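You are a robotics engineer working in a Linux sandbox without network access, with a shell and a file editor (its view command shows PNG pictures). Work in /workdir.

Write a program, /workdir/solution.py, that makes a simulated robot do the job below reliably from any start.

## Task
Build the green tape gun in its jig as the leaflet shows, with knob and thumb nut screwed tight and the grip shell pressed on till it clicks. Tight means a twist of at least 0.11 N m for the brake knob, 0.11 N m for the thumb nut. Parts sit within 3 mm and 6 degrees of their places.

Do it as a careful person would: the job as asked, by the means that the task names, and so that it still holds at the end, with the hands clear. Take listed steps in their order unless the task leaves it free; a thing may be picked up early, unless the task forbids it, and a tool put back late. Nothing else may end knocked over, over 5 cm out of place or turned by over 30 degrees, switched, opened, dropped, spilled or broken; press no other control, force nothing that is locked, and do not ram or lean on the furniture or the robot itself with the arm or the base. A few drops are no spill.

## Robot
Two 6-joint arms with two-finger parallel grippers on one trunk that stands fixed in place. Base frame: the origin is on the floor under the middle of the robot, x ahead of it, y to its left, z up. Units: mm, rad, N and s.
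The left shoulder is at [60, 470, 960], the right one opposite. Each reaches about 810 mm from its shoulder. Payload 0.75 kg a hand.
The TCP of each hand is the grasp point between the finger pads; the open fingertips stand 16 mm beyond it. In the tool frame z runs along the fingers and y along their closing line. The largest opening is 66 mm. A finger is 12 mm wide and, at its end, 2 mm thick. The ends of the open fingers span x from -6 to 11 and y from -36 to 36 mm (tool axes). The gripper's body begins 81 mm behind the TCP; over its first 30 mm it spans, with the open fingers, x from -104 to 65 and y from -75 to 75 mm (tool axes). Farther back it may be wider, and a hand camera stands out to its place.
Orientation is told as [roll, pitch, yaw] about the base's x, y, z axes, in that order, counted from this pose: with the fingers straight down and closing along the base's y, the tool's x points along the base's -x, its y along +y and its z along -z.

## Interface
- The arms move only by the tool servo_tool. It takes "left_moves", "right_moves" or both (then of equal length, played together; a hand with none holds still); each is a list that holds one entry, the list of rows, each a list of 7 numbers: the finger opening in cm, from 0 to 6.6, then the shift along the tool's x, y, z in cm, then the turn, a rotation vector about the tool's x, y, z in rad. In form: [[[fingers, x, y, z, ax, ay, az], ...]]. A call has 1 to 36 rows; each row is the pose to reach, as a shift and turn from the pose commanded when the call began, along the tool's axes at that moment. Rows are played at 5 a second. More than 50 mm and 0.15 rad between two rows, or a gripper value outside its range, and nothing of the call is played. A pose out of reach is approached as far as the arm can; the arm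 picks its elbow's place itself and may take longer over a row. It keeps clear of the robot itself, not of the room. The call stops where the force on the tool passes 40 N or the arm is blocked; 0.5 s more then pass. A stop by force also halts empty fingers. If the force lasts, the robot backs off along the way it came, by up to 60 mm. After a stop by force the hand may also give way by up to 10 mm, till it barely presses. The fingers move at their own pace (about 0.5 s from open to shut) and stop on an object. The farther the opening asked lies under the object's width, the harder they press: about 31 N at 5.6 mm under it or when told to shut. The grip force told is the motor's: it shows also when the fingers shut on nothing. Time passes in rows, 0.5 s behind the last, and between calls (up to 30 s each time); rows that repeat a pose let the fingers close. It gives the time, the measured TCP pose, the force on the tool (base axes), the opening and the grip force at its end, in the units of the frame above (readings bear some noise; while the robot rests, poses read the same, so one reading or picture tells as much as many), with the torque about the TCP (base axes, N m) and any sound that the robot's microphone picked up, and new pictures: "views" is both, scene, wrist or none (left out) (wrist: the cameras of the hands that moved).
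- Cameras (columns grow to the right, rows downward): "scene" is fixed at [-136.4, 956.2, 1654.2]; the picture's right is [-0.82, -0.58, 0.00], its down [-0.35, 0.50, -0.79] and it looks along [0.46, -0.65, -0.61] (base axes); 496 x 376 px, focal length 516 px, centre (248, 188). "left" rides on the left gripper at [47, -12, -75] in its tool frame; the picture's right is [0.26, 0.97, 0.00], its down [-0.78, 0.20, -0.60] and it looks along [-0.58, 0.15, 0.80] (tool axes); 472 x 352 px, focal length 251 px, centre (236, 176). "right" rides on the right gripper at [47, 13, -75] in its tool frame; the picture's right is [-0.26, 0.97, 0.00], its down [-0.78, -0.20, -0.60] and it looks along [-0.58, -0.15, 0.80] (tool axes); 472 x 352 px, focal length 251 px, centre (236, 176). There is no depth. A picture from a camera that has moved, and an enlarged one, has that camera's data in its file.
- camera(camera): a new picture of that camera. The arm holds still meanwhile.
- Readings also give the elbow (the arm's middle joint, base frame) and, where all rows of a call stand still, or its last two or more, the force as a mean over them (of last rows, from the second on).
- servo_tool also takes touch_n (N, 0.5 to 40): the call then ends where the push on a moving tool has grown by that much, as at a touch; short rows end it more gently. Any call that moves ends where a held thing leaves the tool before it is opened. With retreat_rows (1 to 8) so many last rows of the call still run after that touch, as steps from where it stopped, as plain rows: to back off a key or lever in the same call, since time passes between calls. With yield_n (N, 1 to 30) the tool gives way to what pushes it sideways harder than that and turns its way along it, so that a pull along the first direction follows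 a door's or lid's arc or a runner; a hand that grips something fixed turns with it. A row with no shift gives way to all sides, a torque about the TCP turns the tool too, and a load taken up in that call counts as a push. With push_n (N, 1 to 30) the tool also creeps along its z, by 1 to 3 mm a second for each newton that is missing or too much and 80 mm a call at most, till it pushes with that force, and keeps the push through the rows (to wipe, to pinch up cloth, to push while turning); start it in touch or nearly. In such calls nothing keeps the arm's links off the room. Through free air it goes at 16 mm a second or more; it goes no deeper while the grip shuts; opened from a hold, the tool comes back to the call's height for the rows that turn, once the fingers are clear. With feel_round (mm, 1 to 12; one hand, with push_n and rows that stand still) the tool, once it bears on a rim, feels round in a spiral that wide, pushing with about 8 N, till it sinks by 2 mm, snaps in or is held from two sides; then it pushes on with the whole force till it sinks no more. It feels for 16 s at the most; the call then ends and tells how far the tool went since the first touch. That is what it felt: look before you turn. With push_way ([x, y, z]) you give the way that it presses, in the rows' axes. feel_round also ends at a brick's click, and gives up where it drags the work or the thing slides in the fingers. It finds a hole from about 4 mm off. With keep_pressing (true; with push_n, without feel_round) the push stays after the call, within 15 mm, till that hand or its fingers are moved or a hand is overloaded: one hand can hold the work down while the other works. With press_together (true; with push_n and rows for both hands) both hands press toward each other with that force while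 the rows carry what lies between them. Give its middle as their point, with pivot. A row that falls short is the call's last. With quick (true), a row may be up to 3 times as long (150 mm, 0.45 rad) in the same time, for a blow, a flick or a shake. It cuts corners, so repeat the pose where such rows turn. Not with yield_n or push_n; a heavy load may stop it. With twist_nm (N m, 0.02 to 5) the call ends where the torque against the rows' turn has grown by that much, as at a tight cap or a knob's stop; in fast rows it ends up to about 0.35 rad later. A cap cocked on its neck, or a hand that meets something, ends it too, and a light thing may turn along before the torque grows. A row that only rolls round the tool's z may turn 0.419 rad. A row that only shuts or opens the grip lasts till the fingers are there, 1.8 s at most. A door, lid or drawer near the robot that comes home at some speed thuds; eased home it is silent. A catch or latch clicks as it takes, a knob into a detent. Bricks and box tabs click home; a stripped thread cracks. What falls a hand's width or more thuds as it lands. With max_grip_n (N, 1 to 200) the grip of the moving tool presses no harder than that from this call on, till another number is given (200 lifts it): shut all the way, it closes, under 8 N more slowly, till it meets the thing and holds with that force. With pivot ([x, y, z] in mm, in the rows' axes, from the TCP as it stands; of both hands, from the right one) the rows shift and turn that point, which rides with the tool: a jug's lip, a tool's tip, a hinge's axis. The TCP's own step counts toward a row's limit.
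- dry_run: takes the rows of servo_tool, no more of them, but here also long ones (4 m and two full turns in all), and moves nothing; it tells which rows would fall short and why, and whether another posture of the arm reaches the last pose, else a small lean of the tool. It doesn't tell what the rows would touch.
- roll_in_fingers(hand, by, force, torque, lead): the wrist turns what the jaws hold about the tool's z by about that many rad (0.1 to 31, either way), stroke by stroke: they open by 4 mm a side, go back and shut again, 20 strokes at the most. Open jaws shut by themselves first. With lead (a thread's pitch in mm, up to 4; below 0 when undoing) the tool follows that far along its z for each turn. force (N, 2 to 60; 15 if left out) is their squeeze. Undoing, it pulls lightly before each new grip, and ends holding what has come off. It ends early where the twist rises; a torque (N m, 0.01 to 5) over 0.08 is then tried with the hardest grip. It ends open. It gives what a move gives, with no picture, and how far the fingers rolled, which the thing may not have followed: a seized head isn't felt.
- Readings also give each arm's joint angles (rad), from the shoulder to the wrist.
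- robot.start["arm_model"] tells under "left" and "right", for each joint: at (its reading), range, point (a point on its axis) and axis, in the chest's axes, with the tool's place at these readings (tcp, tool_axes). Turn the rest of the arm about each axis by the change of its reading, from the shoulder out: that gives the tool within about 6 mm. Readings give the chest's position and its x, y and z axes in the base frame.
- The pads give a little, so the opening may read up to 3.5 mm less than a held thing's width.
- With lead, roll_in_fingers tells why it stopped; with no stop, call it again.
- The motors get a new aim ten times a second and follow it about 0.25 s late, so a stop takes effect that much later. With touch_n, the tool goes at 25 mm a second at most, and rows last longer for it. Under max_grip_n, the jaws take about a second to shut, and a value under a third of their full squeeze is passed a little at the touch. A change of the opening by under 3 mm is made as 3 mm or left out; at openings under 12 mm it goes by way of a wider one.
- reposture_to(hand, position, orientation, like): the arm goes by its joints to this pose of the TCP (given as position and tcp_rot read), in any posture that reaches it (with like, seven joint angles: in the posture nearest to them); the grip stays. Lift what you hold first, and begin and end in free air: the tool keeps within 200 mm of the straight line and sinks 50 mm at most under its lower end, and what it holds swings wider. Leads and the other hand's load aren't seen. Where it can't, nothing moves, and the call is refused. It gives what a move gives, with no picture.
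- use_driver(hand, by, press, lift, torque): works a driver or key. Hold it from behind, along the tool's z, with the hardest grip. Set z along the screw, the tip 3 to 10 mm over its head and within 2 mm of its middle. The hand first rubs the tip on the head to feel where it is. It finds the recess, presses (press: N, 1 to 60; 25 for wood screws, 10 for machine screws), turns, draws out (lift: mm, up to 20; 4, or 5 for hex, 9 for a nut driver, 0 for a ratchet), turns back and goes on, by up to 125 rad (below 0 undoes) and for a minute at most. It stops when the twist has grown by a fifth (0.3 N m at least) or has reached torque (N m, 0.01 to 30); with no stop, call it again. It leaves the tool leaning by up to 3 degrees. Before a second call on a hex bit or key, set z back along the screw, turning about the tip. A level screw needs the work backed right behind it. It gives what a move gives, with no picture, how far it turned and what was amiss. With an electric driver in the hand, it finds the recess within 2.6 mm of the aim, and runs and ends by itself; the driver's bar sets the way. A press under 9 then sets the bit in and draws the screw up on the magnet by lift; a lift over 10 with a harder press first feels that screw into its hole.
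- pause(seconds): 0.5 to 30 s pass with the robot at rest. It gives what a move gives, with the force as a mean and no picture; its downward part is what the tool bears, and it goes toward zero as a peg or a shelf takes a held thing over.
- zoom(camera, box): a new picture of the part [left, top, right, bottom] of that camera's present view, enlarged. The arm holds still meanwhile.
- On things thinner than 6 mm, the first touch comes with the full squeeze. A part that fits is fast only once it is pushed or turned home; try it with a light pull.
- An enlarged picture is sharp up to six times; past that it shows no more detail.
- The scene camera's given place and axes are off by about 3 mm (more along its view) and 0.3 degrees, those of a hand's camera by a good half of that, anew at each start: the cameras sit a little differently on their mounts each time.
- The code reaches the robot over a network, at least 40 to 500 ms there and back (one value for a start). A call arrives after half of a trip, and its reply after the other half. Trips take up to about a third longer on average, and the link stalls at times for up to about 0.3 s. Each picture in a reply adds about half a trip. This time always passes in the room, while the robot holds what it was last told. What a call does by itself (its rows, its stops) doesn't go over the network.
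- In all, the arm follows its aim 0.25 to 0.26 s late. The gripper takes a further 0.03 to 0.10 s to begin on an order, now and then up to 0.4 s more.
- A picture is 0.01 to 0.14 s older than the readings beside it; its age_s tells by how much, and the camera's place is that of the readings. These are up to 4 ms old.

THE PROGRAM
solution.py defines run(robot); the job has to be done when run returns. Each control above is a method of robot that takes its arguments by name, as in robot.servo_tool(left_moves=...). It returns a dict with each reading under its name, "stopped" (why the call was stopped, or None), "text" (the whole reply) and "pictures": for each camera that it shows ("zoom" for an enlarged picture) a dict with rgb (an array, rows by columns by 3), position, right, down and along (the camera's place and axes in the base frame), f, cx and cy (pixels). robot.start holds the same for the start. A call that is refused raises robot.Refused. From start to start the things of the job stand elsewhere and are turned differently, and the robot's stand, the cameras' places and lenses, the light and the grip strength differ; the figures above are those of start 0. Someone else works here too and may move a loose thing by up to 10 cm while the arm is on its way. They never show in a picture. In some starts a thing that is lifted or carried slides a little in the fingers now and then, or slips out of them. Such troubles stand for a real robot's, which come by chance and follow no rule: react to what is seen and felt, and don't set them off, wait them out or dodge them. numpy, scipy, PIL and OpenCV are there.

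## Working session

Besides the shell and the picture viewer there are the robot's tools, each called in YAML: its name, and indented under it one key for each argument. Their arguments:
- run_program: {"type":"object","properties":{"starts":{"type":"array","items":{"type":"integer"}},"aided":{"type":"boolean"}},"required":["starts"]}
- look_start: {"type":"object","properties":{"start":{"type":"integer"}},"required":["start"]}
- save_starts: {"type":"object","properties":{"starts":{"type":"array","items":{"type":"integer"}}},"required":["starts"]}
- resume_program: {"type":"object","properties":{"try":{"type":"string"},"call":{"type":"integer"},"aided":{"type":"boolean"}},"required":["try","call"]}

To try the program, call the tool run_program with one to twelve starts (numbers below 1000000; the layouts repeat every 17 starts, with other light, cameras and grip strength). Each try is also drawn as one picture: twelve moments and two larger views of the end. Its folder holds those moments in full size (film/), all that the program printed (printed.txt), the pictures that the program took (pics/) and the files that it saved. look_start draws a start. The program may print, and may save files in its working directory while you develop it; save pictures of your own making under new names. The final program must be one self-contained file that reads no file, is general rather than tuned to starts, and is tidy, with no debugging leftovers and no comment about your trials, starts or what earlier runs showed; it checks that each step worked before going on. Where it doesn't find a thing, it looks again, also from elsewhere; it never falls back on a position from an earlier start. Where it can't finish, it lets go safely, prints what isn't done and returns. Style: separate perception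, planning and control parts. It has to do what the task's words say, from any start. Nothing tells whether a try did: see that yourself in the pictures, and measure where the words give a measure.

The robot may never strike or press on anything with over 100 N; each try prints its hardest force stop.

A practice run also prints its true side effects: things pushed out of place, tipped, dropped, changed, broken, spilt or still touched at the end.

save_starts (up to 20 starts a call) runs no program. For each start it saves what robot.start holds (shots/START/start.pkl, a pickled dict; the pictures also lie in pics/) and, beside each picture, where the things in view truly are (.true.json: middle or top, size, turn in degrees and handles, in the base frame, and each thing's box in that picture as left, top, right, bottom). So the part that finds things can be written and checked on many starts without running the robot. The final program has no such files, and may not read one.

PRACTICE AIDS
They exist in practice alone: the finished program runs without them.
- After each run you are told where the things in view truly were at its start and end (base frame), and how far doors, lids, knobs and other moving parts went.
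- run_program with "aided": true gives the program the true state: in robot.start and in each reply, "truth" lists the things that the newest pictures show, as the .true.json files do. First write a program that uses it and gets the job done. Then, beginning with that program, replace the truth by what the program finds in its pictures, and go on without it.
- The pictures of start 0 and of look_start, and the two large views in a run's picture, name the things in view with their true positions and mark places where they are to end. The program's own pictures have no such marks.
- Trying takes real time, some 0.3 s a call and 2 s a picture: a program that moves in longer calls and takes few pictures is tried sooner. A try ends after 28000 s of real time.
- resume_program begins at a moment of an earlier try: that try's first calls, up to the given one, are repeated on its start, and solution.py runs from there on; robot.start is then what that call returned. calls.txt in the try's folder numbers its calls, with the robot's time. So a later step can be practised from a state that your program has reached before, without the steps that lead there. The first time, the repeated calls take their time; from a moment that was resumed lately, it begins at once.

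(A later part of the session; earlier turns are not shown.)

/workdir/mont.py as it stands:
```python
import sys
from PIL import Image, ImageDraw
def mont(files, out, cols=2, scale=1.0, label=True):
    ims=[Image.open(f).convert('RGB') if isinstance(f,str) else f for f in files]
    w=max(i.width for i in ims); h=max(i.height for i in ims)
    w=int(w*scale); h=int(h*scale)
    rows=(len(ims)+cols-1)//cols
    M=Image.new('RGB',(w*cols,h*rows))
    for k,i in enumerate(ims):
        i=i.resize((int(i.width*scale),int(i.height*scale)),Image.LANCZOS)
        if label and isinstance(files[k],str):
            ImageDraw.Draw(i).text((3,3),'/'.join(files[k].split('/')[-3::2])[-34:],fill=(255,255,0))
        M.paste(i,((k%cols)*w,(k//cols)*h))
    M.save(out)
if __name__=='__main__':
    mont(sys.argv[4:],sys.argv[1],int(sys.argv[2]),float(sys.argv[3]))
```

```bash
cd /workdir && cat src/50_planning.py
```

```text
# ======================================================================
# Planning: grasps, clearance, routes from hand to hand, ways and strokes
# ======================================================================

FINGERTIP = np.array([3.6, 0.0, 16.0])
WIDEST = 66.0
Grasp = namedtuple("Grasp", "pose width cost")
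Option = namedtuple("Option", "cost side grasp pose opening")
Meeting = namedtuple("Meeting", "cost place taking")


def pinches(places, width, depths, pitches, turn=np.eye(3), sides=(0,), cost=0.0):
    """Grasps that close along the turned y axis, pitched about it, with the tips so deep past each place."""
    return [Grasp(rigid(turn, place) @ rigid(tool_rotation(side, pitch)) @ rigid(None, UP * depth - FINGERTIP), width,
                  cost + 0.3 * number + 0.12 * (max(depths) - depth))
            for number, place in enumerate(places) for depth in depths for pitch in pitches for side in sides]


def heights(*values):
    return [UP * value for value in values]


ABOVE, AROUND, BOTH = range(-60, 61, 10), range(-165, 181, 15), (0, 180)
GRASPS = {
    "washer": pinches(heights(2), 34, [4], ABOVE),
    "hub": pinches(heights(55), 22, [7], ABOVE),
    "roll": pinches([(0, 44.5, 40)], 13, [7], ABOVE, sides=BOTH),
    "knob": pinches(heights(8), 29.5, [5, 2], AROUND),
    "guide": pinches(heights(41, 30), 14, [7, 3.5], AROUND),
    "rubber": pinches(heights(40, 30), 30, [7], AROUND),
    "wiper": pinches(heights(40, 30), 13.8, [6], AROUND, sides=BOTH)
    + pinches(heights(25.75), 51.5, [4, 1.5], AROUND, rot_x(90), BOTH, 1.0),
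    "cheek": pinches([(x, 0, 3.5) for x in (0, 12, 24, 36)], 28, [5], ABOVE, sides=BOTH),
    "nut": pinches(heights(7.4), 24, [4.5, 2, 0], AROUND),
    "shell": pinches([(x, 0, 8) for x in (0, 16, -16, 32, -32, 44, -44)], 33, [4], range(-70, 71, 10), sides=BOTH),
}
# For parts that lie awkwardly.
SPARE_GRASPS = {
    "washer": pinches(heights(2), 34, [2, 1], ABOVE, cost=1.0) + pinches([(0, 0, 2)], 4, [-7], [0], rot_x(90), BOTH, 1.0),
    "hub": pinches([(0, 33.5, 42)], 3, [6], ABOVE, sides=BOTH, cost=1.0),
    "roll": pinches(heights(24), 48, [-34], [0], rot_x(90), BOTH, 1.0),
    "knob": pinches(heights(8), 16, [-2], [0], rot_x(90), BOTH, 1.0),
    "guide": pinches(heights(46, 35), 14, [4, 1.5], AROUND, cost=1.0)
    + pinches(heights(25.75), 51.5, [3], [0], rot_x(90), BOTH, 1.0),
    "rubber": pinches(heights(45, 35), 30, [3], AROUND, cost=1.0)
    + pinches(heights(25.75), 51.5, [3], [0], rot_x(90), BOTH, 1.0),
    "wiper": pinches([(0, 4.5, z) for z in (25.75, 40, 11.5)], 13.8, [1.5], ABOVE, rot_z(90) @ rot_y(90), BOTH, 1.5),
    "cheek": pinches([(x, 0, 3.5) for x in (0, 24, 42)], 28, [2.5], ABOVE, sides=BOTH, cost=1.0)
    + pinches([(x, -8, 3.5) for x in (0, 24, -24)], 7, [6], ABOVE, rot_x(90), BOTH, 1.0),
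    "nut": pinches(heights(6), 12, [-1], [0], rot_x(90), BOTH, 1.0),
    "shell": pinches([(x, 0, 8) for x in (0, 28, -28)], 33, [4, 1], AROUND, sides=BOTH, cost=1.0)
    + pinches([(x, 0, 7.1) for x in (0, 28, -28)], 14.2, [0], AROUND, rot_x(90), BOTH, 1.0),
}
# A light part that is pinched askew swings into line with the fingers.
SQUARE = np.eye(4)[None]
ASKEW = np.array([rigid(None, FINGERTIP) @ rigid(rot_x(tilt) @ rot_z(roll)) @ rigid(None, -FINGERTIP)
                  for tilt, roll in grid([-22, -11, 0, 11, 22], [-26, -13, 0, 13, 26])])
# Height of each part's underside where it meets its post, and how far above its seat it is let go.
ENTRY = dict(washer=78, hub=78, roll=78, knob=78, guide=61.5, rubber=74.4, wiper=61.5, cheek=74.4, nut=74.4, shell=33)
RELEASE = dict(washer=7, roll=18, knob=6, nut=6)
THREADED = ("knob", "nut")
HOVER = 5.0


def poses_of(grasps):
    return np.array([grasp.pose for grasp in grasps])


def cost_of(option):
    return option.cost


def equivalents(part, pose, step=15):
    """The poses in which the part would look and work the same."""
    turns = spin(2, np.radians(np.arange(0, 360, step) if part.round else [0]))
    return (pose @ np.array(part.twins)[:, None] @ turns).reshape(-1, 4, 4)


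def nearest_equivalent(part, pose, present):
    """Of the poses equivalent to the first, the one turned least from the present one."""
    turns = [pose @ twin for twin in part.twins]
    if part.round:
        turns = [rigid(rotation_between(present[:3, 2], turn[:3, 2]) @ present[:3, :3], turn[:3, 3]) for turn in turns]
    return min(turns, key=lambda turn: gap(turn, present)[1])


def centred(part, pose):
    return pose @ rigid(None, part.mesh.centre)


def mouth_of(part, pose):
    """The middle of the face that points down."""
    return apply(pose, UP * (0 if pose[2, 2] > 0 else part.height))


def tip_of(part):
    """Where the part meets its post."""
    return np.r_[part.seat[:2, 3], ENTRY[part.name]]


def top_of(part):
    """A place on the seated part's top that is clear of its post."""
    return apply(part.seat, [0, 44.5 if part.name == "roll" else 0, part.height])


def sight_marks(part, pose):
    """Places on a part that a camera should be able to see."""
    return apply(pose, [part.mesh.centre, UP * 0, UP * part.height])


def is_on_post(part, seat, pose):
    seat = nearest_equivalent(part, seat, pose)
    mouth = mouth_of(part, pose)
    offset = mouth - mouth_of(part, seat)
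    return np.linalg.norm(offset[:2]) < 3.5 and offset[2] > -4 and mouth[2] < ENTRY[part.name] - 1.9 and gap(seat, pose)[1] < 10


def screwed(pose, axis, degrees, step):
    """The hand's poses as it turns clockwise about the axis, bearing down a little and following the thread."""
    angles = eased(degrees / step) * degrees
    poses = axis @ spin(2, -np.radians(angles)) @ inverse(axis) @ pose
    return shifted(poses, -np.outer(angles / 360 + np.minimum(angles / 20, 1.0), UP))


def stands_in(part, grasp):
    """Whether the hand is above the part when that is upright."""
    return min((twin @ grasp.pose)[2, 2] for twin in part.twins) < -0.45


def hover_height(part):
    """How far above its seat a part is lined up."""
    return ENTRY[part.name] + HOVER - part.seat[2, 3]


def approach(poses):
    """The direction from which a hand comes down on a grasp."""
    return unit(UP - poses[..., :3, 2])


@functools.lru_cache(maxsize=None)
def hand_mesh(opening):
    return Mesh(hand_solids(opening))


@functools.lru_cache(maxsize=None)
def hand_cloud(opening):
    """Points on a hand, with the room that each needs: little at the tips, more behind."""
    mesh = hand_mesh(opening)
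    points = np.r_[mesh.corners, mesh.points, mesh.surface(2.5)[0]]
    margins = np.clip(1.4 + 0.06 * (FINGERTIP[2] - points[:, 2]), 1.4, 9.0)
    size = 2 ** np.round(np.log2(2 * margins))[:, None]
    kept = np.unique(np.c_[points // size, size], axis=0, return_index=True)[1]
    return points[kept], margins[kept]


class Obstacles:
    """Things to keep clear of, besides the floor that the table and the board make."""

    def __init__(self, clouds):
        self.tree = cKDTree(np.concatenate(clouds))

    def clearance(self, poses, cloud, floor=True):
        """For each pose, the least share of its margin that a point keeps clear (3 at most)."""
        points, margins = cloud
        places = poses[:, None, :3, 3] + points @ poses[:, :3, :3].transpose(0, 2, 1)
        shares = np.full(len(poses), 3.0)
        if floor:
            over = np.maximum((np.abs(places[..., :2]) - np.array(BOARD[:2]) / 2).max(-1), places[..., 2])
            shares = np.minimum(shares, (np.minimum(over, places[..., 2] - TABLE_TOP) / margins).min(1))
        free = shares > 0.5
        for near, bound in ((margins < 4, 12.0), (margins >= 4, 27.0)):
            if near.any() and free.any():
                distances = self.tree.query(places[free][:, near], distance_upper_bound=bound)[0]
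                shares[free] = np.minimum(shares[free], (distances / margins[near]).min(1))
                free = shares > 0.5
        return shares


def crowding(shares):
    """The cost of having only so much clearance."""
    return np.where(shares > 0.8, 2.0 / np.maximum(shares, 0.8) ** 2, np.inf)


class Planner:
    """Chooses which hand takes a part, how, and by what way it gets to its seat."""

    TURNS = Rotation.random(1500, 0).as_matrix()

    def __init__(self, calibration):
        self.calibration = calibration

    def strain(self, side, poses):
        """The cost of an arm's posture at each pose; infinite where out of reach."""
        joints = self.calibration.joints(side, poses)
        room = self.calibration.linkages[side].room(joints)
        cost = 0.1 / (np.maximum(room, 0) + 0.06) + 0.15 * joints[..., 3] ** 2 + 0.03 * joints[..., 5] ** 2
        cost += 0.06 / (joints[..., 4] ** 2 + 0.015) + 0.2 / ((joints[..., 2] - Linkage.CRANK) ** 2 + 0.03)
        return np.where(room > 0.02, cost, np.inf)

    def best_options(self, side, grasps, poses, costs, obstacles, spares):
        """For each grasp (row of poses), the cheapest pose that is clear along its way out."""
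        options = []
        for grasp, row, cost, way in zip(grasps, poses, costs, approach(poses)):
            some = np.argsort(cost)[:min(10, np.isfinite(cost).sum())]
            best = Option(np.inf, side, grasp, None, None)
            for number, spare in enumerate(spares if len(some) else ()):
                opening = int(min(grasp.width + spare, WIDEST))
                shares = obstacles.clearance(row[some], hand_cloud(opening))
                for i in np.argsort(cost[some] + crowding(shares))[:2]:
                    extra = grasp.cost + cost[some[i]] + 0.8 * number
                    if extra + crowding(shares[i]) < best.cost:
                        out = np.array([shifted(row[some[i]], way[some[i]] * mm) for mm in (8, 18, 32)])
                        total = extra + crowding(min(shares[i], obstacles.clearance(out, hand_cloud(opening)).min()))
                        best = min(best, Option(total, side, grasp, row[some[i]], opening), key=cost_of)
            options.append(best)
        return options

    def effort(self, side, poses, rise):
        """The cost of coming down to each pose from so much higher up."""
        lean = np.degrees(np.arccos(np.clip(-poses[..., 2, 2], -1, 1)))
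        costs = self.strain(side, poses) + 0.5 * self.strain(side, shifted(poses, UP * rise)) + (lean / 65) ** 2
        return np.where((lean > 72) | (np.abs(poses[..., 2, 1]) > 0.62), np.inf, costs)

    def picks(self, side, part, grasps, pose, obstacles, skews=SQUARE):
        """The best way to take the lying part with each of the grasps."""
        poses = equivalents(part, pose, 15 if len(skews) == 1 else 30) @ poses_of(grasps)[:, None]
        poses = (poses[:, :, None] @ skews).reshape(len(grasps), -1, 4, 4)
        askew = np.resize([gap(skew, SQUARE[0])[1] / 5 for skew in skews], poses.shape[1])
        return self.best_options(side, grasps, poses, self.effort(side, poses, 40) + askew, obstacles, (18, 10, 26))

    def seatings(self, side, part, grasps, obstacles):
        """The best way to put the part on its seat with each of the grasps."""
        release = RELEASE.get(part.name, 0)
        poses = shifted(equivalents(part, part.seat, 10), UP * release) @ poses_of(grasps)[:, None]
        costs = 1.5 * self.effort(side, poses, hover_height(part) + 6 - release)
        return self.best_options(side, grasps, poses, costs, obstacles, (9,))

    @staticmethod
    def free_places(part, turns, obstacles):
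        """Poses in which the part, turned in one of these ways, rests on the board with room around it."""
        points = part.mesh.cloud[::10]
        spots = grid(np.arange(-105, 50, 25), np.arange(-260, 261, 30), [0.5])
        places = np.array([rigid(turn, spot - UP * (part.mesh.corners @ turn[2]).min()) for turn in turns for spot in spots])
        places = places[[np.abs(apply(place, points)[:, 0]).max() < BOARD[0] / 2 - 5 for place in places]]
        return places[obstacles.clearance(places, (points, np.full(len(points), 9.0)), False) > 2.2]

    def lay_down(self, side, part, grasp, obstacles):
        """The easiest way to get a held part onto the board, whichever way up."""
        turns = [rot_z(heading) @ tool_rotation(0, lean) @ grasp.pose[:3, :3].T
                 for heading in range(0, 360, 45) for lean in (-30, 0, 30)]
        poses = self.free_places(part, turns, obstacles) @ grasp.pose
        poses = shifted(poses, np.outer(np.maximum(3 - (poses @ np.r_[FINGERTIP, 1])[:, 2], 0), UP))[None]
        return self.best_options(side, [grasp], poses, self.effort(side, poses, 40), obstacles, (12,))[0]

    def set_downs(self, side, part, grasps, obstacles, seatings):
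        """For each grasp, the best way to stand the part where a hand can take it straight to its seat."""
        places = self.free_places(part, [rot_z(yaw) for yaw in range(0, 360, 360 if part.round else 30)], obstacles)
        rests = np.array([equivalents(part, place, 20) for place in places])
        onward = [option.cost + self.effort(option.side, rests @ option.grasp.pose, 40).min(1)
                  for option in sorted(seatings, key=cost_of)[:12]]
        own = self.effort(side, rests[:, None] @ poses_of(grasps[::1 + len(grasps) // 12])[:, None], 40).min((1, 2))
        chosen = []
        for number in np.argsort(np.min(onward, 0) + own)[:16]:
            costs = [option.cost + self.picks(option.side, part, [option.grasp], places[number], obstacles)[0].cost
                     for option in sorted(seatings, key=cost_of)[:12]]
            chosen.append((number, min(costs)))
        numbers, costs = map(list, zip(*chosen))
        poses = rests[numbers].reshape(-1, 4, 4) @ poses_of(grasps)[:, None]
        costs = self.effort(side, poses, 40) + np.repeat(costs, rests.shape[1])
        return self.best_options(side, grasps, poses, costs, obstacles, (12,))

    def handovers(self, part, giver, grasp, takings):
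        """Meetings of the hands in which the other one gets one of the takings' grasps, best first."""
        taker = opposite(giver)
        holder = Obstacles([apply(grasp.pose, hand_mesh(int(grasp.width + 4)).cloud)])
        itself = Obstacles([part.mesh.cloud])
        pairs = []
        for option in sorted((o for o in takings if np.isfinite(o.cost)), key=cost_of)[:24]:
            opening = int(min(option.grasp.width + 14, WIDEST))
            poses = equivalents(part, np.eye(4), 30) @ option.grasp.pose
            shares = np.min([holder.clearance(poses @ rigid(None, -UP * back), hand_cloud(opening), False) for back in (0, 12)], 0)
            if itself.clearance(poses[:1], hand_cloud(opening), False)[0] > 0.8:
                pairs += [(option.cost + 2 * crowding(share) + 0.6 * (1 + pose[:3, 2] @ grasp.pose[:3, 2]) ** 2, option, pose, opening)
                          for share, pose in zip(shares, poses) if share > 1.0]
        meetings = []
        for cost, option, pose, opening in sorted(pairs, key=lambda pair: pair[0])[:8]:
            strain, place = self.meeting_place(giver, taker, inverse(grasp.pose) @ pose)
            if np.isfinite(strain):
                meetings.append(Meeting(cost + strain, place, option._replace(pose=pose, opening=opening)))
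        return sorted(meetings, key=cost_of)

    def meeting_place(self, giver, taker, relative):
        """The giver's pose over the board's near half at which both arms are most at ease."""
        middle = apply(self.calibration.base, [470, 0, 0])
        poses = np.tile(np.eye(4), (3, len(self.TURNS), 1, 1))
        poses[..., :3, :3] = self.TURNS
        poses[..., :3, 3] = np.array([[middle[0], middle[1] + y, 190] for y in (-70, 0, 70)])[:, None]
        poses = poses.reshape(-1, 4, 4)
        costs = 0.0
        for side, own in ((giver, poses), (taker, poses @ relative)):
            outward = own[:, 1, 2] * (1 if side == "left" else -1)
            costs = costs + 0.5 * (self.strain(side, own) + self.strain(side, own @ rigid(None, -UP * 50)))
            costs = costs + np.where((own[:, 2, 2] > 0.1) | (outward > -0.2), np.inf, 0.5 * own[:, 2, 2])
        return costs.min(), poses[costs.argmin()]

    def route(self, part, pose, around, seat_around, shunned):
        """The pick from which the part gets to its seat most easily; None if no hand can take it."""
        usual, every = GRASPS[part.name], GRASPS[part.name] + SPARE_GRASPS[part.name]
        routes = []
        for grasps, skews in ((usual, SQUARE), (every, SQUARE), (every, ASKEW)):
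            seatings = {side: self.seatings(side, part, grasps, seat_around) for side in SIDES}
            picks = [(pick.cost + shunned(pick), pick, seating) for side in SIDES for pick, seating
                     in zip(self.picks(side, part, grasps, pose, around, skews), seatings[side]) if np.isfinite(pick.cost)]
            routes += [(cost + min(seating.cost, 30 + 10 * (not stands_in(part, pick.grasp))), pick)
                       for cost, pick, seating in picks]
            for cost, pick, _ in sorted(picks, key=lambda entry: entry[0])[:8]:
                takings = seatings[opposite(pick.side)]
                if cost + min(takings, key=cost_of).cost + 4 < min(route[0] for route in routes):
                    routes += [(cost + meeting.cost + 3, pick) for meeting in self.handovers(part, pick.side, pick.grasp, takings)]
            if routes and min(route[0] for route in routes) < (30 if grasps is usual else 60):
                break
        return min(routes, key=lambda route: route[0], default=(None, None))[1]

    def next_move(self, side, part, grasp, obstacles):
        """What to do with a held part: ("seat", "hand over" or "set down", how); None if nothing helps."""
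        seating = self.seatings(side, part, [grasp], obstacles)[0]
        if np.isfinite(seating.cost):
            return "seat", seating
        other, every = opposite(side), GRASPS[part.name] + SPARE_GRASPS[part.name]
        seatings = {hand: self.seatings(hand, part, every, obstacles) for hand in SIDES}
        meetings = self.handovers(part, side, grasp, seatings[other])
        if meetings:
            return "hand over", meetings[0]
        onward = seatings[side] + seatings[other]
        setting = self.set_downs(side, part, [grasp], obstacles, onward)[0]
        if np.isfinite(setting.cost):
            return "set down", setting
        meetings = self.handovers(part, side, grasp, self.set_downs(other, part, every, obstacles, onward))
        return ("hand over", meetings[0]) if meetings else None

    def viewpoint(self, side, targets, eye, obstacles):
        """A pose whose camera sees the targets freely, from low down and across the view from the eye; or None."""
        focus = targets.mean(0)
        heading, slope, roll, distance = grid(np.arange(0, 360, 15), (18, 30, 42, 54), np.arange(0, 360, 30), (215, 265)).T
        cameras = spin(2, np.radians(heading)) @ spin(1, np.radians(90 + slope)) @ spin(2, np.radians(roll))
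        sights = cameras[:, :3, 2].copy()
        cameras[:, :3, 3] = focus - distance[:, None] * sights
        poses = cameras @ rigid(rot_x(-14)) @ inverse(self.calibration.mounts[side].pose)
        costs = self.strain(side, poses) + 4 * (sights @ unit(focus - eye)) ** 2 + (slope / 45) ** 2 + distance / 200
        some = np.argsort(costs)[:min(120, np.isfinite(costs).sum())]
        if not len(some):
            return None
        towards = unit(cameras[some, None, :3, 3] - targets)
        lines = targets[:, None] + towards[:, :, None] * np.arange(14, 170, 4)[:, None]
        hidden = (obstacles.tree.query(lines, distance_upper_bound=5)[0].min(-1) < 4).mean(1)
        costs = costs[some] + 8 * hidden
        some = some[np.argsort(costs)[:40]]
        clear = obstacles.clearance(poses[some], hand_cloud(int(WIDEST))) > 2.9
        return poses[some[clear.argmax()]] if clear.any() else None

    def way(self, side, first, last, cloud, obstacles):
        """Joints to pass through: the ends raised from the shoulder as little as keeps the hand clear."""
        ways = []
        for rise in (0.0, 0.06, 0.12, 0.2, 0.3, 0.42):
            ends = np.array([first, last])
            tops = self.calibration.tool(side, ends)[:, 2, 3]
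            ends[:, 1] -= np.maximum(rise - (tops - tops.min()) / 650, 0)
            stops = [first, *ends, last]
            between = np.concatenate([np.linspace(a, b, 2 + int(np.abs(b - a).max() / 0.05)) for a, b in zip(stops, stops[1:])])
            poses = self.calibration.tool(side, between)
            shares = obstacles.clearance(poses, cloud)
            apart = np.minimum(*(np.linalg.norm(poses[:, :3, 3] - poses[end, :3, 3], axis=1) for end in (0, -1)))
            needed = np.minimum(0.8 * min(shares[0], shares[-1], 1.5) + apart / 40, 2.5)
            ways.append(((shares - needed).min(), stops))
            if ways[-1][0] >= 0:
                break
        return max(ways, key=lambda way: way[0])[1]

    def strokes(self, side, part, obstacles, bend):
        """Clockwise turns about a threaded part with the elbow bent so much: the hand's poses, 5 degrees apart."""
        cloud = hand_cloud(int(GRASPS[part.name][0].width + 12))
        for grasp in pinches(heights(8), 0, [4], range(-60, 61, 5)):
            poses = part.seat @ spin(2, np.radians(np.arange(270, -271, -5))) @ grasp.pose
            joints = self.calibration.joints(side, poses)
            good = np.isfinite(self.strain(side, poses) + self.strain(side, shifted(poses, UP * 20)))
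            good &= (joints[:, 2] > Linkage.CRANK + bend) & (np.abs(joints[:, 4]) > 0.22) & (np.abs(joints[:, 3]) < 1.5)
            good[1:] &= np.abs(np.diff(joints, axis=0)).max(1) < 0.3
            poses = poses[longest_run(good)]
            poses = poses[longest_run(obstacles.clearance(poses, cloud) > 1.1)] if len(poses) else poses
            spare = max(len(poses) - 29, 0)
            if len(poses):
                yield poses[spare // 2:len(poses) - (spare + 1) // 2]

    def stroke(self, part, obstacles):
        """The hand and the poses that turn a threaded part best, with a well bent elbow if that can be."""
        for bend, least in ((0.6, 14), (0.45, 11), (0.25, 4)):
            strokes = [(side, poses) for side in SIDES for poses in self.strokes(side, part, obstacles, bend) if len(poses) >= least]
            if strokes:
                return max(strokes, key=lambda stroke: len(stroke[1]) * (0.6 - 0.4 * stroke[1][0, 2, 2]))
        return None, None

    def press(self, place, obstacles):
        """The best way to put the shut fingertips on a place."""
        options = []
        for side in SIDES:
            grasps = pinches([place], 0, [0], range(-55, 56, 5))
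            poses = rigid(None, place) @ spin(2, np.radians(np.arange(0, 360, 10))) @ rigid(None, -place) @ poses_of(grasps)[:, None]
            costs = self.effort(side, poses, 20) - 4 * poses[..., 2, 2]
            options += self.best_options(side, grasps, shifted(poses, UP * 8), costs, obstacles, (0,))
        return min(options, key=cost_of)


def longest_run(flags):
    """The slice of the longest stretch of true flags."""
    changes = np.flatnonzero(np.diff(np.r_[0, flags, 0])).reshape(-1, 2)
    return slice(*max(changes, key=lambda run: run[1] - run[0], default=(0, 0)))
```

```bash
cd /workdir && cat dev/drive.py && cat odd.py && cat tr.sh && cat build.py && cat dev/g1.py && cat dev/p4.py && ls dev runs | head -150
```

```text
import sys,os,time,pickle,builtins
sys.path.insert(0,'/workdir/dev')
from data import *
from harness import Logged
import sol
np.set_printoptions(precision=1,suppress=True,linewidth=220)
OUT=open('trace.txt','a')
def log(*a): print(*a,file=OUT,flush=True)
def both(*a): print(*a,flush=True); log('!!',*a)
sol.print=both
class Dev(Job):
    count=0
    def truth(s,part):
        t=s.robot.truth.get(NAMES[part.name]); b=s.robot.truth.get('tape gun board')
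        return None if t is None or b is None else ((np.array(t['centre'])-[*b['centre'][:2],754]).astype(int).tolist(),t['tilt'],int(t['yaw']))
    def trace(s,what,part,*a):
        head=f"[{len(s.robot.log)} {s.robot.last['clock']:.0f}s] {what} {part.name if part else ''}"
        if a and isinstance(a[0],list) and isinstance(a[0][0],Shot):
            shots,pose,support=a[:3]; Dev.count+=1; b=Placed(pose,None,part.mesh,part.name)
            for i,sh in enumerate(shots): overlay(sh,[b]+s.scene.fixed,s.scene.others(part.name)+sh.blockers,g=.7).save(f'v{Dev.count:03d}{"abcd"[i]}_{what}_{part.name}.jpg',quality=88)
            arm=[x for x in s.arms.values() if x.part is part]
            pickle.dump(dict(name=part.name,what=what,pose=pose,truth=s.truth(part),hand=arm[0].pose if arm else None,shots=[dict(rgb=np.round(np.exp(sh.log)-18).astype('uint8'),f=sh.f,cx=sh.middle[0]+.5,cy=sh.middle[1]+.5,free=np.packbits(sh.free),wood=sh.wood,camera=sh.camera.pose,enlarged=sh.enlarged,blockers=[(b.pose,int(round(s.arms['left'].width)),int(round(s.arms['right'].width))) for b in sh.blockers]) for sh in shots],camera=shots[0].camera.pose,expected=shots[0].camera.expected,others={b.name:b.pose for b in s.scene.others(part.name)}),open(f'v{Dev.count:03d}.pkl','wb'))
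            log(head,f'v{Dev.count} sup {support:.2f} sc {a[3]:.1f}',apply(pose,part.mesh.centre),f'tilt {angle_between(pose[:3,2],UP):.0f}',s.truth(part) or '',f'n{len(shots)}',
                  *( ['in',apply(arm[0].held,part.mesh.centre),'w',arm[0].width] if arm else []),*a[4:])
        else:
            log(head,*[(x*[1,1,1,57.3,57.3,57.3] if isinstance(x,np.ndarray) and x.shape==(6,) else round(float(x),1) if isinstance(x,float) else x[:70] if isinstance(x,str) else x) for x in a if x is not None])
    def checkpoint(s,name):
        r=s.robot; objs=[s,s.eyes,*s.arms.values()]
        for o in objs: o.robot=None
        for a in s.arms.values(): a.reply={k:v for k,v in a.reply.items() if k!='pictures'}
        pickle.dump((s,r.truth,len(r.log),Dev.count),open(f'cp_{name}.pkl','wb'))
        for o in objs: o.robot=r
        log('== checkpoint',name,'call',len(r.log),f'cpu {time.process_time():.0f}')
    def fit(s,part):
        s.checkpoint(part.name)
        if s.only and part.name not in s.only: return False
        return super().fit(part)
    def step(s,part):
        s.steps=getattr(s,'steps',0)+1
        if s.steps>s.limit: raise KeyboardInterrupt
        return super().step(part)
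def resume(robot,path):
    s,truth,n,Dev.count=pickle.load(open(path,'rb')); r=Logged(robot); r.truth={**truth,**r.truth}; r.log=[None]*n
    if 'clock' not in r.last: r.last=s.arms['left'].reply
    for o in [s,s.eyes,*s.arms.values()]: o.robot=r
    for a in s.arms.values():
        a.clicks=0
        if a.part: a.part=PARTS[a.part.name]
    return s
def go(robot,run=None,first='washer',only=None,limit=12):
    """the job, from a checkpoint if given"""
    job=resume(robot,f'/workdir/runs/{run}/cp_{first}.pkl') if run else Dev(Logged(robot))
    job.only,job.limit=only,limit; left=list(PARTS)[list(PARTS).index(first):]
    try:
        if not run: job.get_bearings()
        while left:
            job.steps=0
            if not job.fit(PARTS[left[0]]): break
            left.pop(0)
        job.stand_back()
    except KeyboardInterrupt: pass
    both('LEFT',left,f'calls {len(job.robot.log)} cpu {time.process_time():.0f}')
    return job
#!/usr/bin/env python3
"""anomalies in the traces of a run: odd.py 022 [level]"""
import sys,glob,re,numpy as np
lvl=float(sys.argv[2]) if len(sys.argv)>2 else 1
num=lambda s:[float(x) for x in re.findall(r'-?\d+\.?\d*',s)]
for f in sorted(glob.glob(f'/workdir/runs/{sys.argv[1]}*/trace.txt')):
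    print('#####',f.split('/')[-2]); times=[]; t=0
    for l in open(f):
        l=re.sub(r'\s+',' ',l.strip()).replace('[ ','[').replace('tilt','t'); show=False
        m=re.match(r'\[(\d+) (\d+)s\] (.*)',l)
        if l.startswith('=='): times.append(f"{l.split()[2][:3]}{t}/{l.split()[4]}"); continue
        if not m: show='heard: snap' not in l; l=l[:120]
        else:
            t=int(m[2]); b=m[3]
            v=re.match(r'\w+ \w+ v\d+ sup (\S+) sc (\S+) \[(.*?)\] t (\d+) (\(\[(.*?)\], (-?\d+))?',b)
            if v:
                show=float(v[1])<0.66-0.06*lvl
                if v[6]: show|=np.linalg.norm(np.subtract(num(v[3]),num(v[6])))>1.6+1.2*lvl
            elif b.startswith('at grasp'): show=np.linalg.norm(num(b.split('[')[1]))>2+lvl
            elif b.startswith('shut'): w=num(b); show=abs(w[0]-w[1])>2
            elif b.startswith('move'): show=not b.endswith('seat')
            elif b.startswith('lower'): show=num(b)[0]>=9
            elif b.startswith('unregistered'): show=True
        if show: print(l[:135])
    print(' '.join(times),t)
#!/bin/bash
# tr.sh run [from-pattern] [lines] [exclude]
f=$(ls -d /workdir/runs/$1* | head -1)/trace.txt
sed -n "/${2:-.}/,\$p" $f | grep -v "${4:-stroke\|turned\|found}" | cut -c1-${W:-170} | head -${3:-60}
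import glob,sys
def code(): return ''.join(open(f).read().rstrip()+'\n\n\n' for f in sorted(glob.glob('/workdir/src/*.py'))).rstrip()+'\n'
if __name__=='__main__':
    open(sys.argv[1] if len(sys.argv)>1 else '/workdir/dev/sol.py','w').write(code())
from dumps import *
rng=np.random.default_rng(0); F=sorted(glob.glob('/workdir/runs/022_*/v*.pkl'))[::3]
def plain(shots,S,reach=8):
    t=fit(shots[:1],S.fixed,S.others(),reach); return t
def swung(shots,S,deg=3.2,reach=8):
    swing_camera(shots[0],S.fixed,deg); return fit(shots[:1],S.fixed,S.others(),reach)
V={'plain8':plain,'plain16':lambda a,b:plain(a,b,16),'swing':swung,'swing12':lambda a,b:swung(a,b,3.2,12)}
R=[];T={k:0 for k in V}
for f in F:
    d,part,S,shots=load_dump(f)
    for own in by_camera(shots):
        cam=own[0].camera; ref=cam.pose.copy(); own[0].blockers.append(Placed(d['pose'],None,part.mesh)); S.frame.prior=None
        tr=[Trace(own[0],b,S.others(),3) for b in S.fixed]; s0=support_of(tr); n=sum(len(t.ids) for t in tr)
        start=nudged(ref,np.r_[rng.normal(0,3.5,3),np.radians(rng.normal(0,.9,3))]); row=[s0,n]
        for k,v in V.items():
            cam.pose=start.copy(); cam.expected=start.copy(); cam.prior=certainty(3,.8); t=time.process_time(); tr=v(own,S); T[k]+=time.process_time()-t
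            pt=apply(d['pose'],part.mesh.centre); e=np.linalg.norm(apply(cam.pose@inverse(ref),pt)-pt); row+=[support_of(tr),e]
        R.append(row)
R=np.array(R); np.save('/tmp/g1.npy',R); print(len(R),'ref support pct',np.percentile(R[:,0],[2,10,25,50,90]).round(2).tolist(),'n',np.percentile(R[:,1],[2,10,50]))
for i,k in enumerate(V):
    s,e=R[:,2+2*i],R[:,3+2*i]; bad=s<R[:,0]-.05
    print(k,f'bad {bad.mean():.2f} err>2 {(e>2).mean():.2f} t {T[k]/len(R):.2f}','sup of bad',np.percentile(s[bad],[10,50,90]).round(2).tolist() if bad.any() else '')
for c in ((0,2),(1,2),(1,3),(0,1,2,3)):
    s=R[:,[2+2*i for i in c]]; e=R[:,[3+2*i for i in c]][np.arange(len(R)),s.argmax(1)]; print(c,(s.max(1)<R[:,0]-.05).mean().round(3).tolist(),(e>2).mean().round(3).tolist())
from p2 import *
import sys
lays=[int(a) for a in sys.argv[1].split(',')] if len(sys.argv)>1 and sys.argv[1]!='all' else sorted({int(r.split('start')[1])%17 for r in W})
names=sys.argv[2].split(',') if len(sys.argv)>2 else list(PARTS)
for lay in lays:
    out=[]
    for n in names:
        t=time.process_time(); Pl,pose,o,so,board=world(lay,n); part=PARTS[n]; steps=[]
        for _ in range(3):
            pick=Pl.route(part,pose,o,so,lambda p:0)
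            if pick is None: steps.append('NOPICK'); break
            sk=min(gap(e@pick.grasp.pose,pick.pose)[1] for e in equivalents(part,pose))
            steps.append(pick.side[0].upper()+('*' if pick.grasp.cost>=1 and not any(pick.grasp is g for g in GRASPS[n]) else '')+(f'~{sk:.0f}' if sk>2 else '')); side,g=pick.side,pick.grasp
            for _ in range(3):
                mv=Pl.next_move(side,part,g,so)
                if mv is None: steps.append('STUCK'); break
                steps.append({'seat':'s','hand over':'h','set down':'d'}[mv[0]])
                if mv[0]!='hand over': break
                side,g=mv[1].taking.side,mv[1].taking.grasp
            if mv is None or mv[0]!='set down':
                if mv and mv[0]=='seat': steps.append(f'{Pl.calibration.joints(side,mv[1].pose)[2]-.2:.1f}')
                break
            pose=mv[1].pose@inverse(g.pose); o=Obstacles([so.tree.data,apply(pose,part.mesh.cloud)])
        out.append(f"{n[:3]}:{''.join(steps)}({time.process_time()-t:.0f})")
    print(lay,' '.join(out),flush=True)
dev:
__pycache__
ba.py
c1.py
c2.py
c3.py
c4.py
c5.py
c6.py
c7.py
c8.py
c9.py
cams.pkl
colours.pkl
data.py
drive.py
dumps.py
dv.py
e1.py
e2.py
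e3.py
g1.py
harness.py
k.py
labels.pkl
ld.py
p1.py
p2.py
p3.py
p4.py
par.json
pm.py
r1.py
replay.py
s1.py
sag.py
sol.py
src_bak1
src_bak2
survey.pkl
t1.py
t2.py
t3.py
t4.py
t5.py
t6.py
t7.py
t8.py
v1.py
worlds.pkl

runs:
002_start0
003_start0
004_start1
004_start8
005_start1
006_start9
007_start9
008_start17
008_start18
008_start19
009_start20
009_start21
009_start22
009_start23
009_start24
009_start26
009_start27
009_start29
009_start31
009_start32
009_start33
010_start2
011_start2
012_start2
013_start2
014_start2
015_start2
016_start2
017_start2
018_start2
019_start2
020_start2
021_start2
022_start13
022_start2
022_start6
022_start9
```

```bash
cd /workdir && cat dev/harness.py dev/dumps.py dev/p2.py; W=200 ./tr.sh 022_start13 "checkpoint shell" 70
```

```text
"""development wrapper: counts calls, keeps the truth, logs sounds and stops"""
class Logged:
    def __init__(s,robot):
        s._r=robot; s.start=robot.start; s.Refused=robot.Refused; s.log=[]; s.truth={}; s.last=robot.start; s._note(robot.start)
    def _note(s,r):
        for t in r.get('truth',[]) or []: s.truth[t['name']]=t
    def __getattr__(s,name):
        f=getattr(s._r,name)
        def g(**k):
            s.log.append(None); r=f(**k); s._note(r)
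            if 'left_position' in r:
                s.last=r; odd=[l[:160] for l in r['text'].split('\n') if 'joints allow' not in l and 'stops so far' not in l and not l.startswith(('left_','right_','chest','clock')) and 'torque grew' not in l and l.strip()]
                if odd: print(f'   <{len(s.log)} {name}>',*odd,file=open('trace.txt','a'),flush=True)
            return r
        return g
from data import *
def load_dump(f):
    d=pickle.load(open(f,'rb')); part=PARTS[d['name']]; S=Scene(); S.frame.pose=d['others']['frame']; S.frame.expected=np.eye(4)
    for n,p in d['others'].items():
        if n in PARTS: S.put(PARTS[n],p)
    shots=[]
    for e in d['shots']:
        if not e['enlarged']: cam=Placed(e['camera'])
        s=Shot(e,cam); s.enlarged=e['enlarged']; s.wood=e['wood']; s.free=np.unpackbits(e['free'])[:s.width*s.height].reshape(s.height,s.width)
        s.blockers=[Placed(p,None,hand_mesh(min(a,b) if len(shots)>0 and not(len(shots)==1 and s.enlarged) else max(a,b)),'hand') for p,a,b in e['blockers']]
        shots.append(s)
    return d,part,S,shots
def by_camera(shots):
    out=[]
    for s in shots:
        if s.enlarged: out[-1].append(s)
        else: out.append([s])
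    return out
from data import *
Lb=pickle.load(open('labels.pkl','rb')); W=pickle.load(open('worlds.pkl','rb'))
def world(lay,n):
    run=[r for r in W if int(r.split('start')[1])%17==lay][0]; lp,lc,cl,board,st=W[run]
    C=Calibration(st); C.anchor(rigid(None,board)); Pl=Planner(C)
    leaf=apply(lp,Mesh([Solid(lc[:6].reshape(2,3,3),'paper',False)]).cloud); names=list(PARTS)
    bodies={m:PARTS[m].seat if names.index(m)<names.index(n) else Lb[run][m] for m in PARTS}
    cl_=[BOARD_MESH.cloud[BOARD_MESH.cloud[:,2]>1],FRAME_MESH.cloud,leaf]+[apply(bodies[m],PARTS[m].mesh.cloud) for m in PARTS if m!=n]
    return Pl,bodies[n],Obstacles(cl_+[apply(bodies[n],PARTS[n].mesh.cloud)]),Obstacles(cl_),board
if __name__=='__main__':
  for lay,n in((0,'guide'),(0,'wiper'),(10,'wiper'),(1,'shell'),(5,'shell'),(7,'shell'),(14,'shell'),(4,'shell'),(10,'shell'),(4,'knob')):
    Pl,pose,o,so,board=world(lay,n); part=PARTS[n]; G=GRASPS[n]
    P=(equivalents(part,pose)@np.array([g.pose for g in G])[:,None]).reshape(-1,4,4); ok=np.isfinite(Pl.strain('right',P))&(P[:,2,2]<-.3)
    c=apply(pose,part.mesh.centre); print(lay,n,'centre',c,'dist',np.linalg.norm((c+board)[:2]-[60,-470]).round(),'radial',np.degrees(np.arctan2(c[1]+board[1]+470,c[0]+board[0]-60)).round(),'x',pose[:3,0],'z',pose[:3,2],'IK ok',ok.sum(), 'lift ok',np.isfinite(Pl.strain('right',shifted(P[ok],UP*45))).sum())
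    w=np.repeat([g.width for g in G],len(P)//len(G))[ok]
    if ok.any(): print('    best clearance',np.sort([o.clearance(p[None],hand_cloud(int(min(66,x+10))))[0] for p,x in zip(P[ok],w)])[::-1][:5], 'seat',[round(min(s.cost for s in Pl.seatings(h,part,G,so)),1) for h in SIDES])
== checkpoint shell call 681 cpu 140
[686 1557s] lying shell v60 sup 0.71 sc 6.2 [ 113.  -318.6    7.4] tilt 1 ([111, -325, 7], 0, -110) n2
[688 1561s] lying shell v61 sup 0.75 sc 5.4 [ 113.1 -319.7    7.8] tilt 4 ([111, -325, 7], 0, -110) n1
[690 1565s] at grasp shell right [0.1 0.9 0.1]
[692 1567s] shut shell 32.6 33
[694 1569s] held shell v62 sup 0.53 sc 0.8 [ 115.6 -317.8   44.8] tilt 6 ([111, -327, 45], 1, -110) n1 in [-0.1 -1.  14.8] w 32.6
[694 1569s] move shell right seat
[700 1580s] held shell v63 sup 0.61 sc 3.6 [ 41.5 -82.6  43.5] tilt 6 ([40, -83, 43], 5, -89) n3 in [ 2.4 -0.3 10.8] w 32.6
[700 1580s] line up shell [-1.4  9.8  1.6] 5.9
[706 1587s] held shell v64 sup 0.64 sc 3.6 [ 41.9 -72.6  47.5] tilt 1 ([41, -74, 47], 0, -90) n3 in [ 2.  -0.5 11.2] w 32.6
[706 1587s] line up shell [-0.6 -0.3 -2.4] 1.5
[709 1594s] lower shell 0 [-0.5  0.4  2.8] [-3.8 -2.5  4.6]
[711 1596s] lower shell 3 [-0.3  0.5  2.5] [3.9 1.2 6.6]
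[715 1597s] held shell v65 sup 0.65 sc 3.8 [ 40.9 -72.1  37.7] tilt 1 ([40, -74, 37], 1, -91) n3 in [ 2.3 -0.3 11. ] w 32.6
[716 1600s] lower shell 0 [0.2 0.9 3.5] [-8.5 -4.5  3.3]
[718 1602s] lower shell 3 [0.1 0.7 3.5] [-0.5  0.1  8.1]
[720 1605s] lower shell 6 [0.1 0.6 3.4] [8.  3.2 9.4]
[722 1607s] lower shell 9 [0.3 0.8 3.2] [ 0.3  1.  12.8]
[730 1613s] seated shell v66 sup 0.56 sc 4.2 [ 41.2 -72.6  36.8] tilt 1 ([40, -74, 37], 0, -91) n3
[736 1633s] touch shell [4.4 2.2 8.9] [-0.7  0.4  2.2]
[737 1634s] pushed shell 4 [4.9 1.6 8.3] [-0.6  0.8  7.9]
[738 1636s] pushed shell 8 [5.4 1.3 8.3] [-0.3 -0.6 12.9]
[739 1638s] pushed shell 12 [6. 1. 8.] [ 0.5  0.3 17. ]
   <740 servo_tool> heard: snap
[740 1639s] pushed shell 16 [6.5 0.4 6.9] [ 2.   1.  21.3]
[741 1641s] pushed shell 20 [7.8 0.3 6.8] [ 0.8  0.4 26.8]
[742 1642s] pushed shell 24 [ 9.2 -0.3  6.9] [-2.4 -1.2 28.5]
[743 1644s] pushed shell 28 [10.6 -0.8  6.6] [ 2.6  0.1 35.5]
[744 1645s] pushed shell 32 [12.3 -1.2  6.8] [ 4.4  1.2 39.2]
[750 1654s] touch shell [5.  1.7 7.7] [-2.8 -0.7  2.3]
[751 1656s] pushed shell 4 [5.  1.5 7.3] [1.1 0.4 8.7]
[752 1657s] pushed shell 8 [5.9 1.8 7.1] [ 3.6  0.8 12.4]
[753 1659s] pushed shell 12 [6.2 1.7 7. ] [ 3.   0.8 15.6]
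[754 1660s] pushed shell 16 [7.  1.5 7. ] [ 1.2 -0.4 22.1]
[755 1662s] pushed shell 20 [9.2 0.7 6.7] [ 5.6  1.8 25.5]
[756 1664s] pushed shell 24 [10.6  0.4  6.5] [ 2.2 -0.3 31.8]
[757 1665s] pushed shell 28 [12.2 -0.   6.6] [ 1.2  0.3 34.5]
[758 1667s] pushed shell 32 [12.8 -0.9  4.8] [ 0.3  0.5 38.8]
[764 1676s] touch shell [2.5 1.3 4.6] [-1.2 -0.8  1. ]
[765 1678s] pushed shell 4 [2.6 1.  4.3] [1.  1.3 9.4]
[766 1679s] pushed shell 8 [2.8 0.9 4.2] [ 1.7  0.3 11.9]
[767 1681s] pushed shell 12 [3.2 0.7 4.2] [ 1.3 -0.2 16.5]
[768 1682s] pushed shell 16 [3.3 0.6 4.1] [ 3.5  1.3 20.3]
[769 1684s] pushed shell 20 [3.4 0.6 3.9] [ 2.2  0.1 25.3]
[770 1685s] pushed shell 24 [3.6 0.4 3.9] [ 3.6  2.3 29.3]
[771 1687s] pushed shell 28 [4.  0.3 3.6] [ 1.7  1.3 34.8]
[772 1689s] pushed shell 32 [4.5 0.2 3.4] [ 0.9  0.9 39. ]
[779 1698s] seated shell v67 sup 0.33 sc -1.5 [ 42.7 -72.5  32.6] tilt 5 ([37, -76, 36], 0, -94) n3
!! shell: not seen on its post
[810 1773s] lying shell v68 sup 0.79 sc 9.1 [ 21.2 -77.5  35.3] tilt 3 ([37, -76, 36], 0, -94) n2
[813 1783s] lying shell v69 sup 0.74 sc 5.6 [ 21.8 -77.3  35.7] tilt 5 ([37, -76, 36], 0, -94) n1
[815 1787s] at grasp shell right [-0.9  1.1 -0.4]
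[817 1789s] shut shell 32.6 33
   <818 servo_tool> heard: pop
[819 1791s] held shell v70 sup 0.67 sc 4.1 [ 23.2 -76.4  72.8] tilt 2 ([38, -75, 74], 0, -93) n1 in [ 3.  -0.7 14.4] w 32.6
[819 1791s] move shell right seat
[825 1800s] held shell v71 sup 0.57 sc 2.6 [ 42.2 -76.1  45.1] tilt 1 ([56, -73, 43], 2, -90) n3 in [ 4.2 -0.  13. ] w 32.6
[825 1800s] line up shell [-0.6  3.3  0.1] 1.6
[832 1810s] held shell v72 sup 0.59 sc 2.9 [ 40.5 -70.6  45.8] tilt 0 ([55, -69, 44], 3, -90) n3 in [ 3.9 -0.3 12.7] w 32.6
[832 1810s] line up shell [ 1.3 -3.  -0.7] 0.2
[837 1815s] held shell v73 sup 0.49 sc 1.9 [ 42.1 -73.8  43. ] tilt 2 ([57, -72, 43], 3, -89) n3 in [ 3.2 -0.4 14.3] w 32.6
[837 1815s] line up shell [-0.6  0.1  2.2] 2.6
[840 1821s] lower shell 0 [ 1.6 -1.4  2. ] [2.5 1.5 1.3]
[843 1821s] held shell v74 sup 0.48 sc 1.3 [ 43.6 -75.1  37.5] tilt 2 ([58, -73, 38], 1, -91) n3 in [ 3.1 -0.5 13.9] w 32.6
[844 1824s] lower shell 0 [ 1.9 -2.5  2.1] [ 5.9  2.9 -0.5]
!! LEFT ['shell'] calls 847 cpu 173
```

```bash
cd /workdir && ls runs/022_start13 | grep -v '^v[0-9]' ; ls runs/022_start13/film; sed -n 1,400p src/35_search.py | grep -n "^def \|^class " 
```

```text
calls.txt
cp_cheek.pkl
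cp_guide.pkl
cp_hub.pkl
cp_knob.pkl
cp_nut.pkl
cp_roll.pkl
cp_rubber.pkl
cp_shell.pkl
cp_washer.pkl
cp_wiper.pkl
film
film.png
pics
printed.txt
solution.py
trace.txt
00_0s.png
01_37s.png
02_123s.png
03_190s.png
04_274s.png
05_431s.png
06_604s.png
07_933s.png
08_1099s.png
09_1293s.png
10_1596s.png
11_1828s.png
11:def thinned(indices, count):
15:def plan_view(shot, image, z, xs=PLAN_X, ys=PLAN_Y):
25:def plan_cells(points):
30:def plan_vote(shots, images, z):
36:def disc(diameter):
40:def find_leaflet(shots):
61:def find_clutter(shots, bodies):
76:def find_board(shots):
99:def edge_evidence(shot, mesh, turn, centres, blur=1.6):
112:def colour_evidence(shot, part, turn, centres):
125:def resting_turns(part):
141:def best_views(shots, point, count):
156:def likely_places(part, shots, others, count):
182:def appraise(part, body, shots, others):
202:def settle_on(part, body, shots, others, reach=6):
220:def rank_turns(part, shots, trials, blur):
230:def is_level(turn):
234:def search_near(part, shots, place, others, span, turns):
248:def search_fully(part, shots, place, others, span):
259:def look_alikes(part, body):
267:def find_part(part, shots, others):
286:def fit_mount(mount, views):
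```

```bash
cd /workdir/dev && cp -r ../src src_bak3 && cat data.py | head -60 && OMP_NUM_THREADS=1 python3 p2.py
```

```text
from sol import *
import pickle,glob,time,sys
from PIL import Image
sys.path.insert(0,'/workdir')
from mont import mont
np.set_printoptions(precision=1,suppress=True,linewidth=200)
NAMES={'washer':'felt washer','hub':'tape hub','roll':'red tape roll','knob':'brake knob','guide':'guide roller','rubber':'rubber roller','wiper':'tape wiper','cheek':'cheek plate','nut':'thumb nut','shell':'grip shell'}
RUNS=sorted(glob.glob('/workdir/runs/00[89]*'))
def reading(L,st,h): return L.solve(rigid(Rotation.from_euler('xyz',st[h+'_tcp_rot']).as_matrix()@TOOL_DOWN,st[h+'_position']))
def load(run):
    d=pickle.load(open(run+'/log.pkl','rb')); d['pics']=[]; last={}
    for e in d['log']:
        if 'h' in e: last[e['h']]=np.sign(e['q1']-e['q0'])
        for n,p in e['r'].get('pictures',{}).items(): d['pics'].append(dict(p,cam=e['k'].get('camera',n),tag=e['tag'],state=e['state'],sense=last.get(e['k'].get('camera'))))
    f=d['truth']['tape gun frame']['centre']; d['board']=np.array([round(f[0]-9,-0),f[1]+11,754.])
    return d
def overlay(shot,bodies,others=(),scale=1,g=.8):
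    im=cv2.resize((255*(np.clip(np.exp(shot.log)-18,0,255)/255)**g).astype('uint8'),None,fx=scale,fy=scale,interpolation=cv2.INTER_CUBIC)
    for b in bodies:
        ids=visible_edges(shot,b,list(bodies)+list(others),spacing=3,limit=3000)[0]
        for p in shot.project(apply(shot.relative(b),b.mesh.points[ids])):
            x,y=np.round((p+.5)*scale-.5).astype(int); w=2 if scale>1.5 else 1; im[y:y+w,x:x+w]=(255,0,255)
    return Image.fromarray(im)

def pose_error(part,a,b):
    out=[]
    for t in part.twins:
        c=b@t; d=np.linalg.norm(apply(a,part.mesh.centre)-apply(c,part.mesh.centre))
        out.append((angle_between(a[:3,2],c[:3,2]) if part.round else gap(a,c)[1],d))
    return min(out)[::-1]
def shots(P):
    S=[]
    for p in P:
        s=Shot(p,Placed(p['pose'])); s.cover([x.moved(inverse(p['mount'])) for x in finger_solids(p['state'][p['cam']+'_grip_width'])]); S.append(s)
    for h in SIDES:
        w=np.median([t for t in (s.wood_tint() for s,p in zip(S,P) if p['cam']==h) if t is not None],0)
        for s,p in zip(S,P):
            if p['cam']==h: s.wood=w
    return S
0 guide centre [ 157.2 -223.1   -7.5] dist 695.0 radial 30.0 x [ 0. -0. -1.] z [-1.   0.1 -0. ] IK ok 194 lift ok 192
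    best clearance [-0.  -0.8 -1.4 -1.4 -1.4] seat [np.float64(1.3), np.float64(3.2)]
0 wiper centre [  69.4 -275.     5.9] dist 593.0 radial 30.0 x [0.2 1.  0. ] z [ 1.  -0.2 -0. ] IK ok 40 lift ok 40
    best clearance [0.5 0.5 0.5 0.5 0.4] seat [np.float64(1.1), inf]
10 wiper centre [ 124.5 -301.1    6.8] dist 657.0 radial 19.0 x [-0.  -1.  -0.2] z [-1.  0. -0.] IK ok 0 lift ok 0
1 shell centre [ 137.2 -309.7    4.5] dist 642.0 radial 10.0 x [-0.2  1.   0.1] z [0.4 0.  0.9] IK ok 0 lift ok 0
5 shell centre [ 144.7 -291.5   -0.6] dist 632.0 radial 21.0 x [ 0.1 -1.  -0.1] z [ 0.4 -0.   0.9] IK ok 0 lift ok 0
7 shell centre [  79.7 -368.     3.4] dist 577.0 radial 5.0 x [ 1. -0.  0.] z [0. 1. 0.] IK ok 0 lift ok 0
14 shell centre [ 145.7 -337.3    0.5] dist 666.0 radial 16.0 x [ 0.2  1.  -0. ] z [ 0.5 -0.1  0.9] IK ok 0 lift ok 0
4 shell centre [ 116.6 -286.     7.1] dist 626.0 radial 12.0 x [ 0.8 -0.5 -0. ] z [-0. -0.  1.] IK ok 90 lift ok 90
    best clearance [2.8 2.8 2.6 2.6 2.4] seat [inf, np.float64(3.4)]
10 shell centre [ -53.5 -363.1    3.4] dist 469.0 radial 20.0 x [ 1. -0. -0.] z [-0.  -0.6  0.8] IK ok 145 lift ok 143
    best clearance [1.6 1.6 1.5 1.5 1.5] seat [inf, np.float64(7.6)]
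4 knob centre [ 121.7 -100.9    7.1] dist 694.0 radial 27.0 x [ 1.  -0.   0.1] z [-0.1  0.   1. ] IK ok 48 lift ok 48
    best clearance [1.8 1.6 1.4 1.3 1.2] seat [np.float64(2.8), np.float64(4.1)]
```

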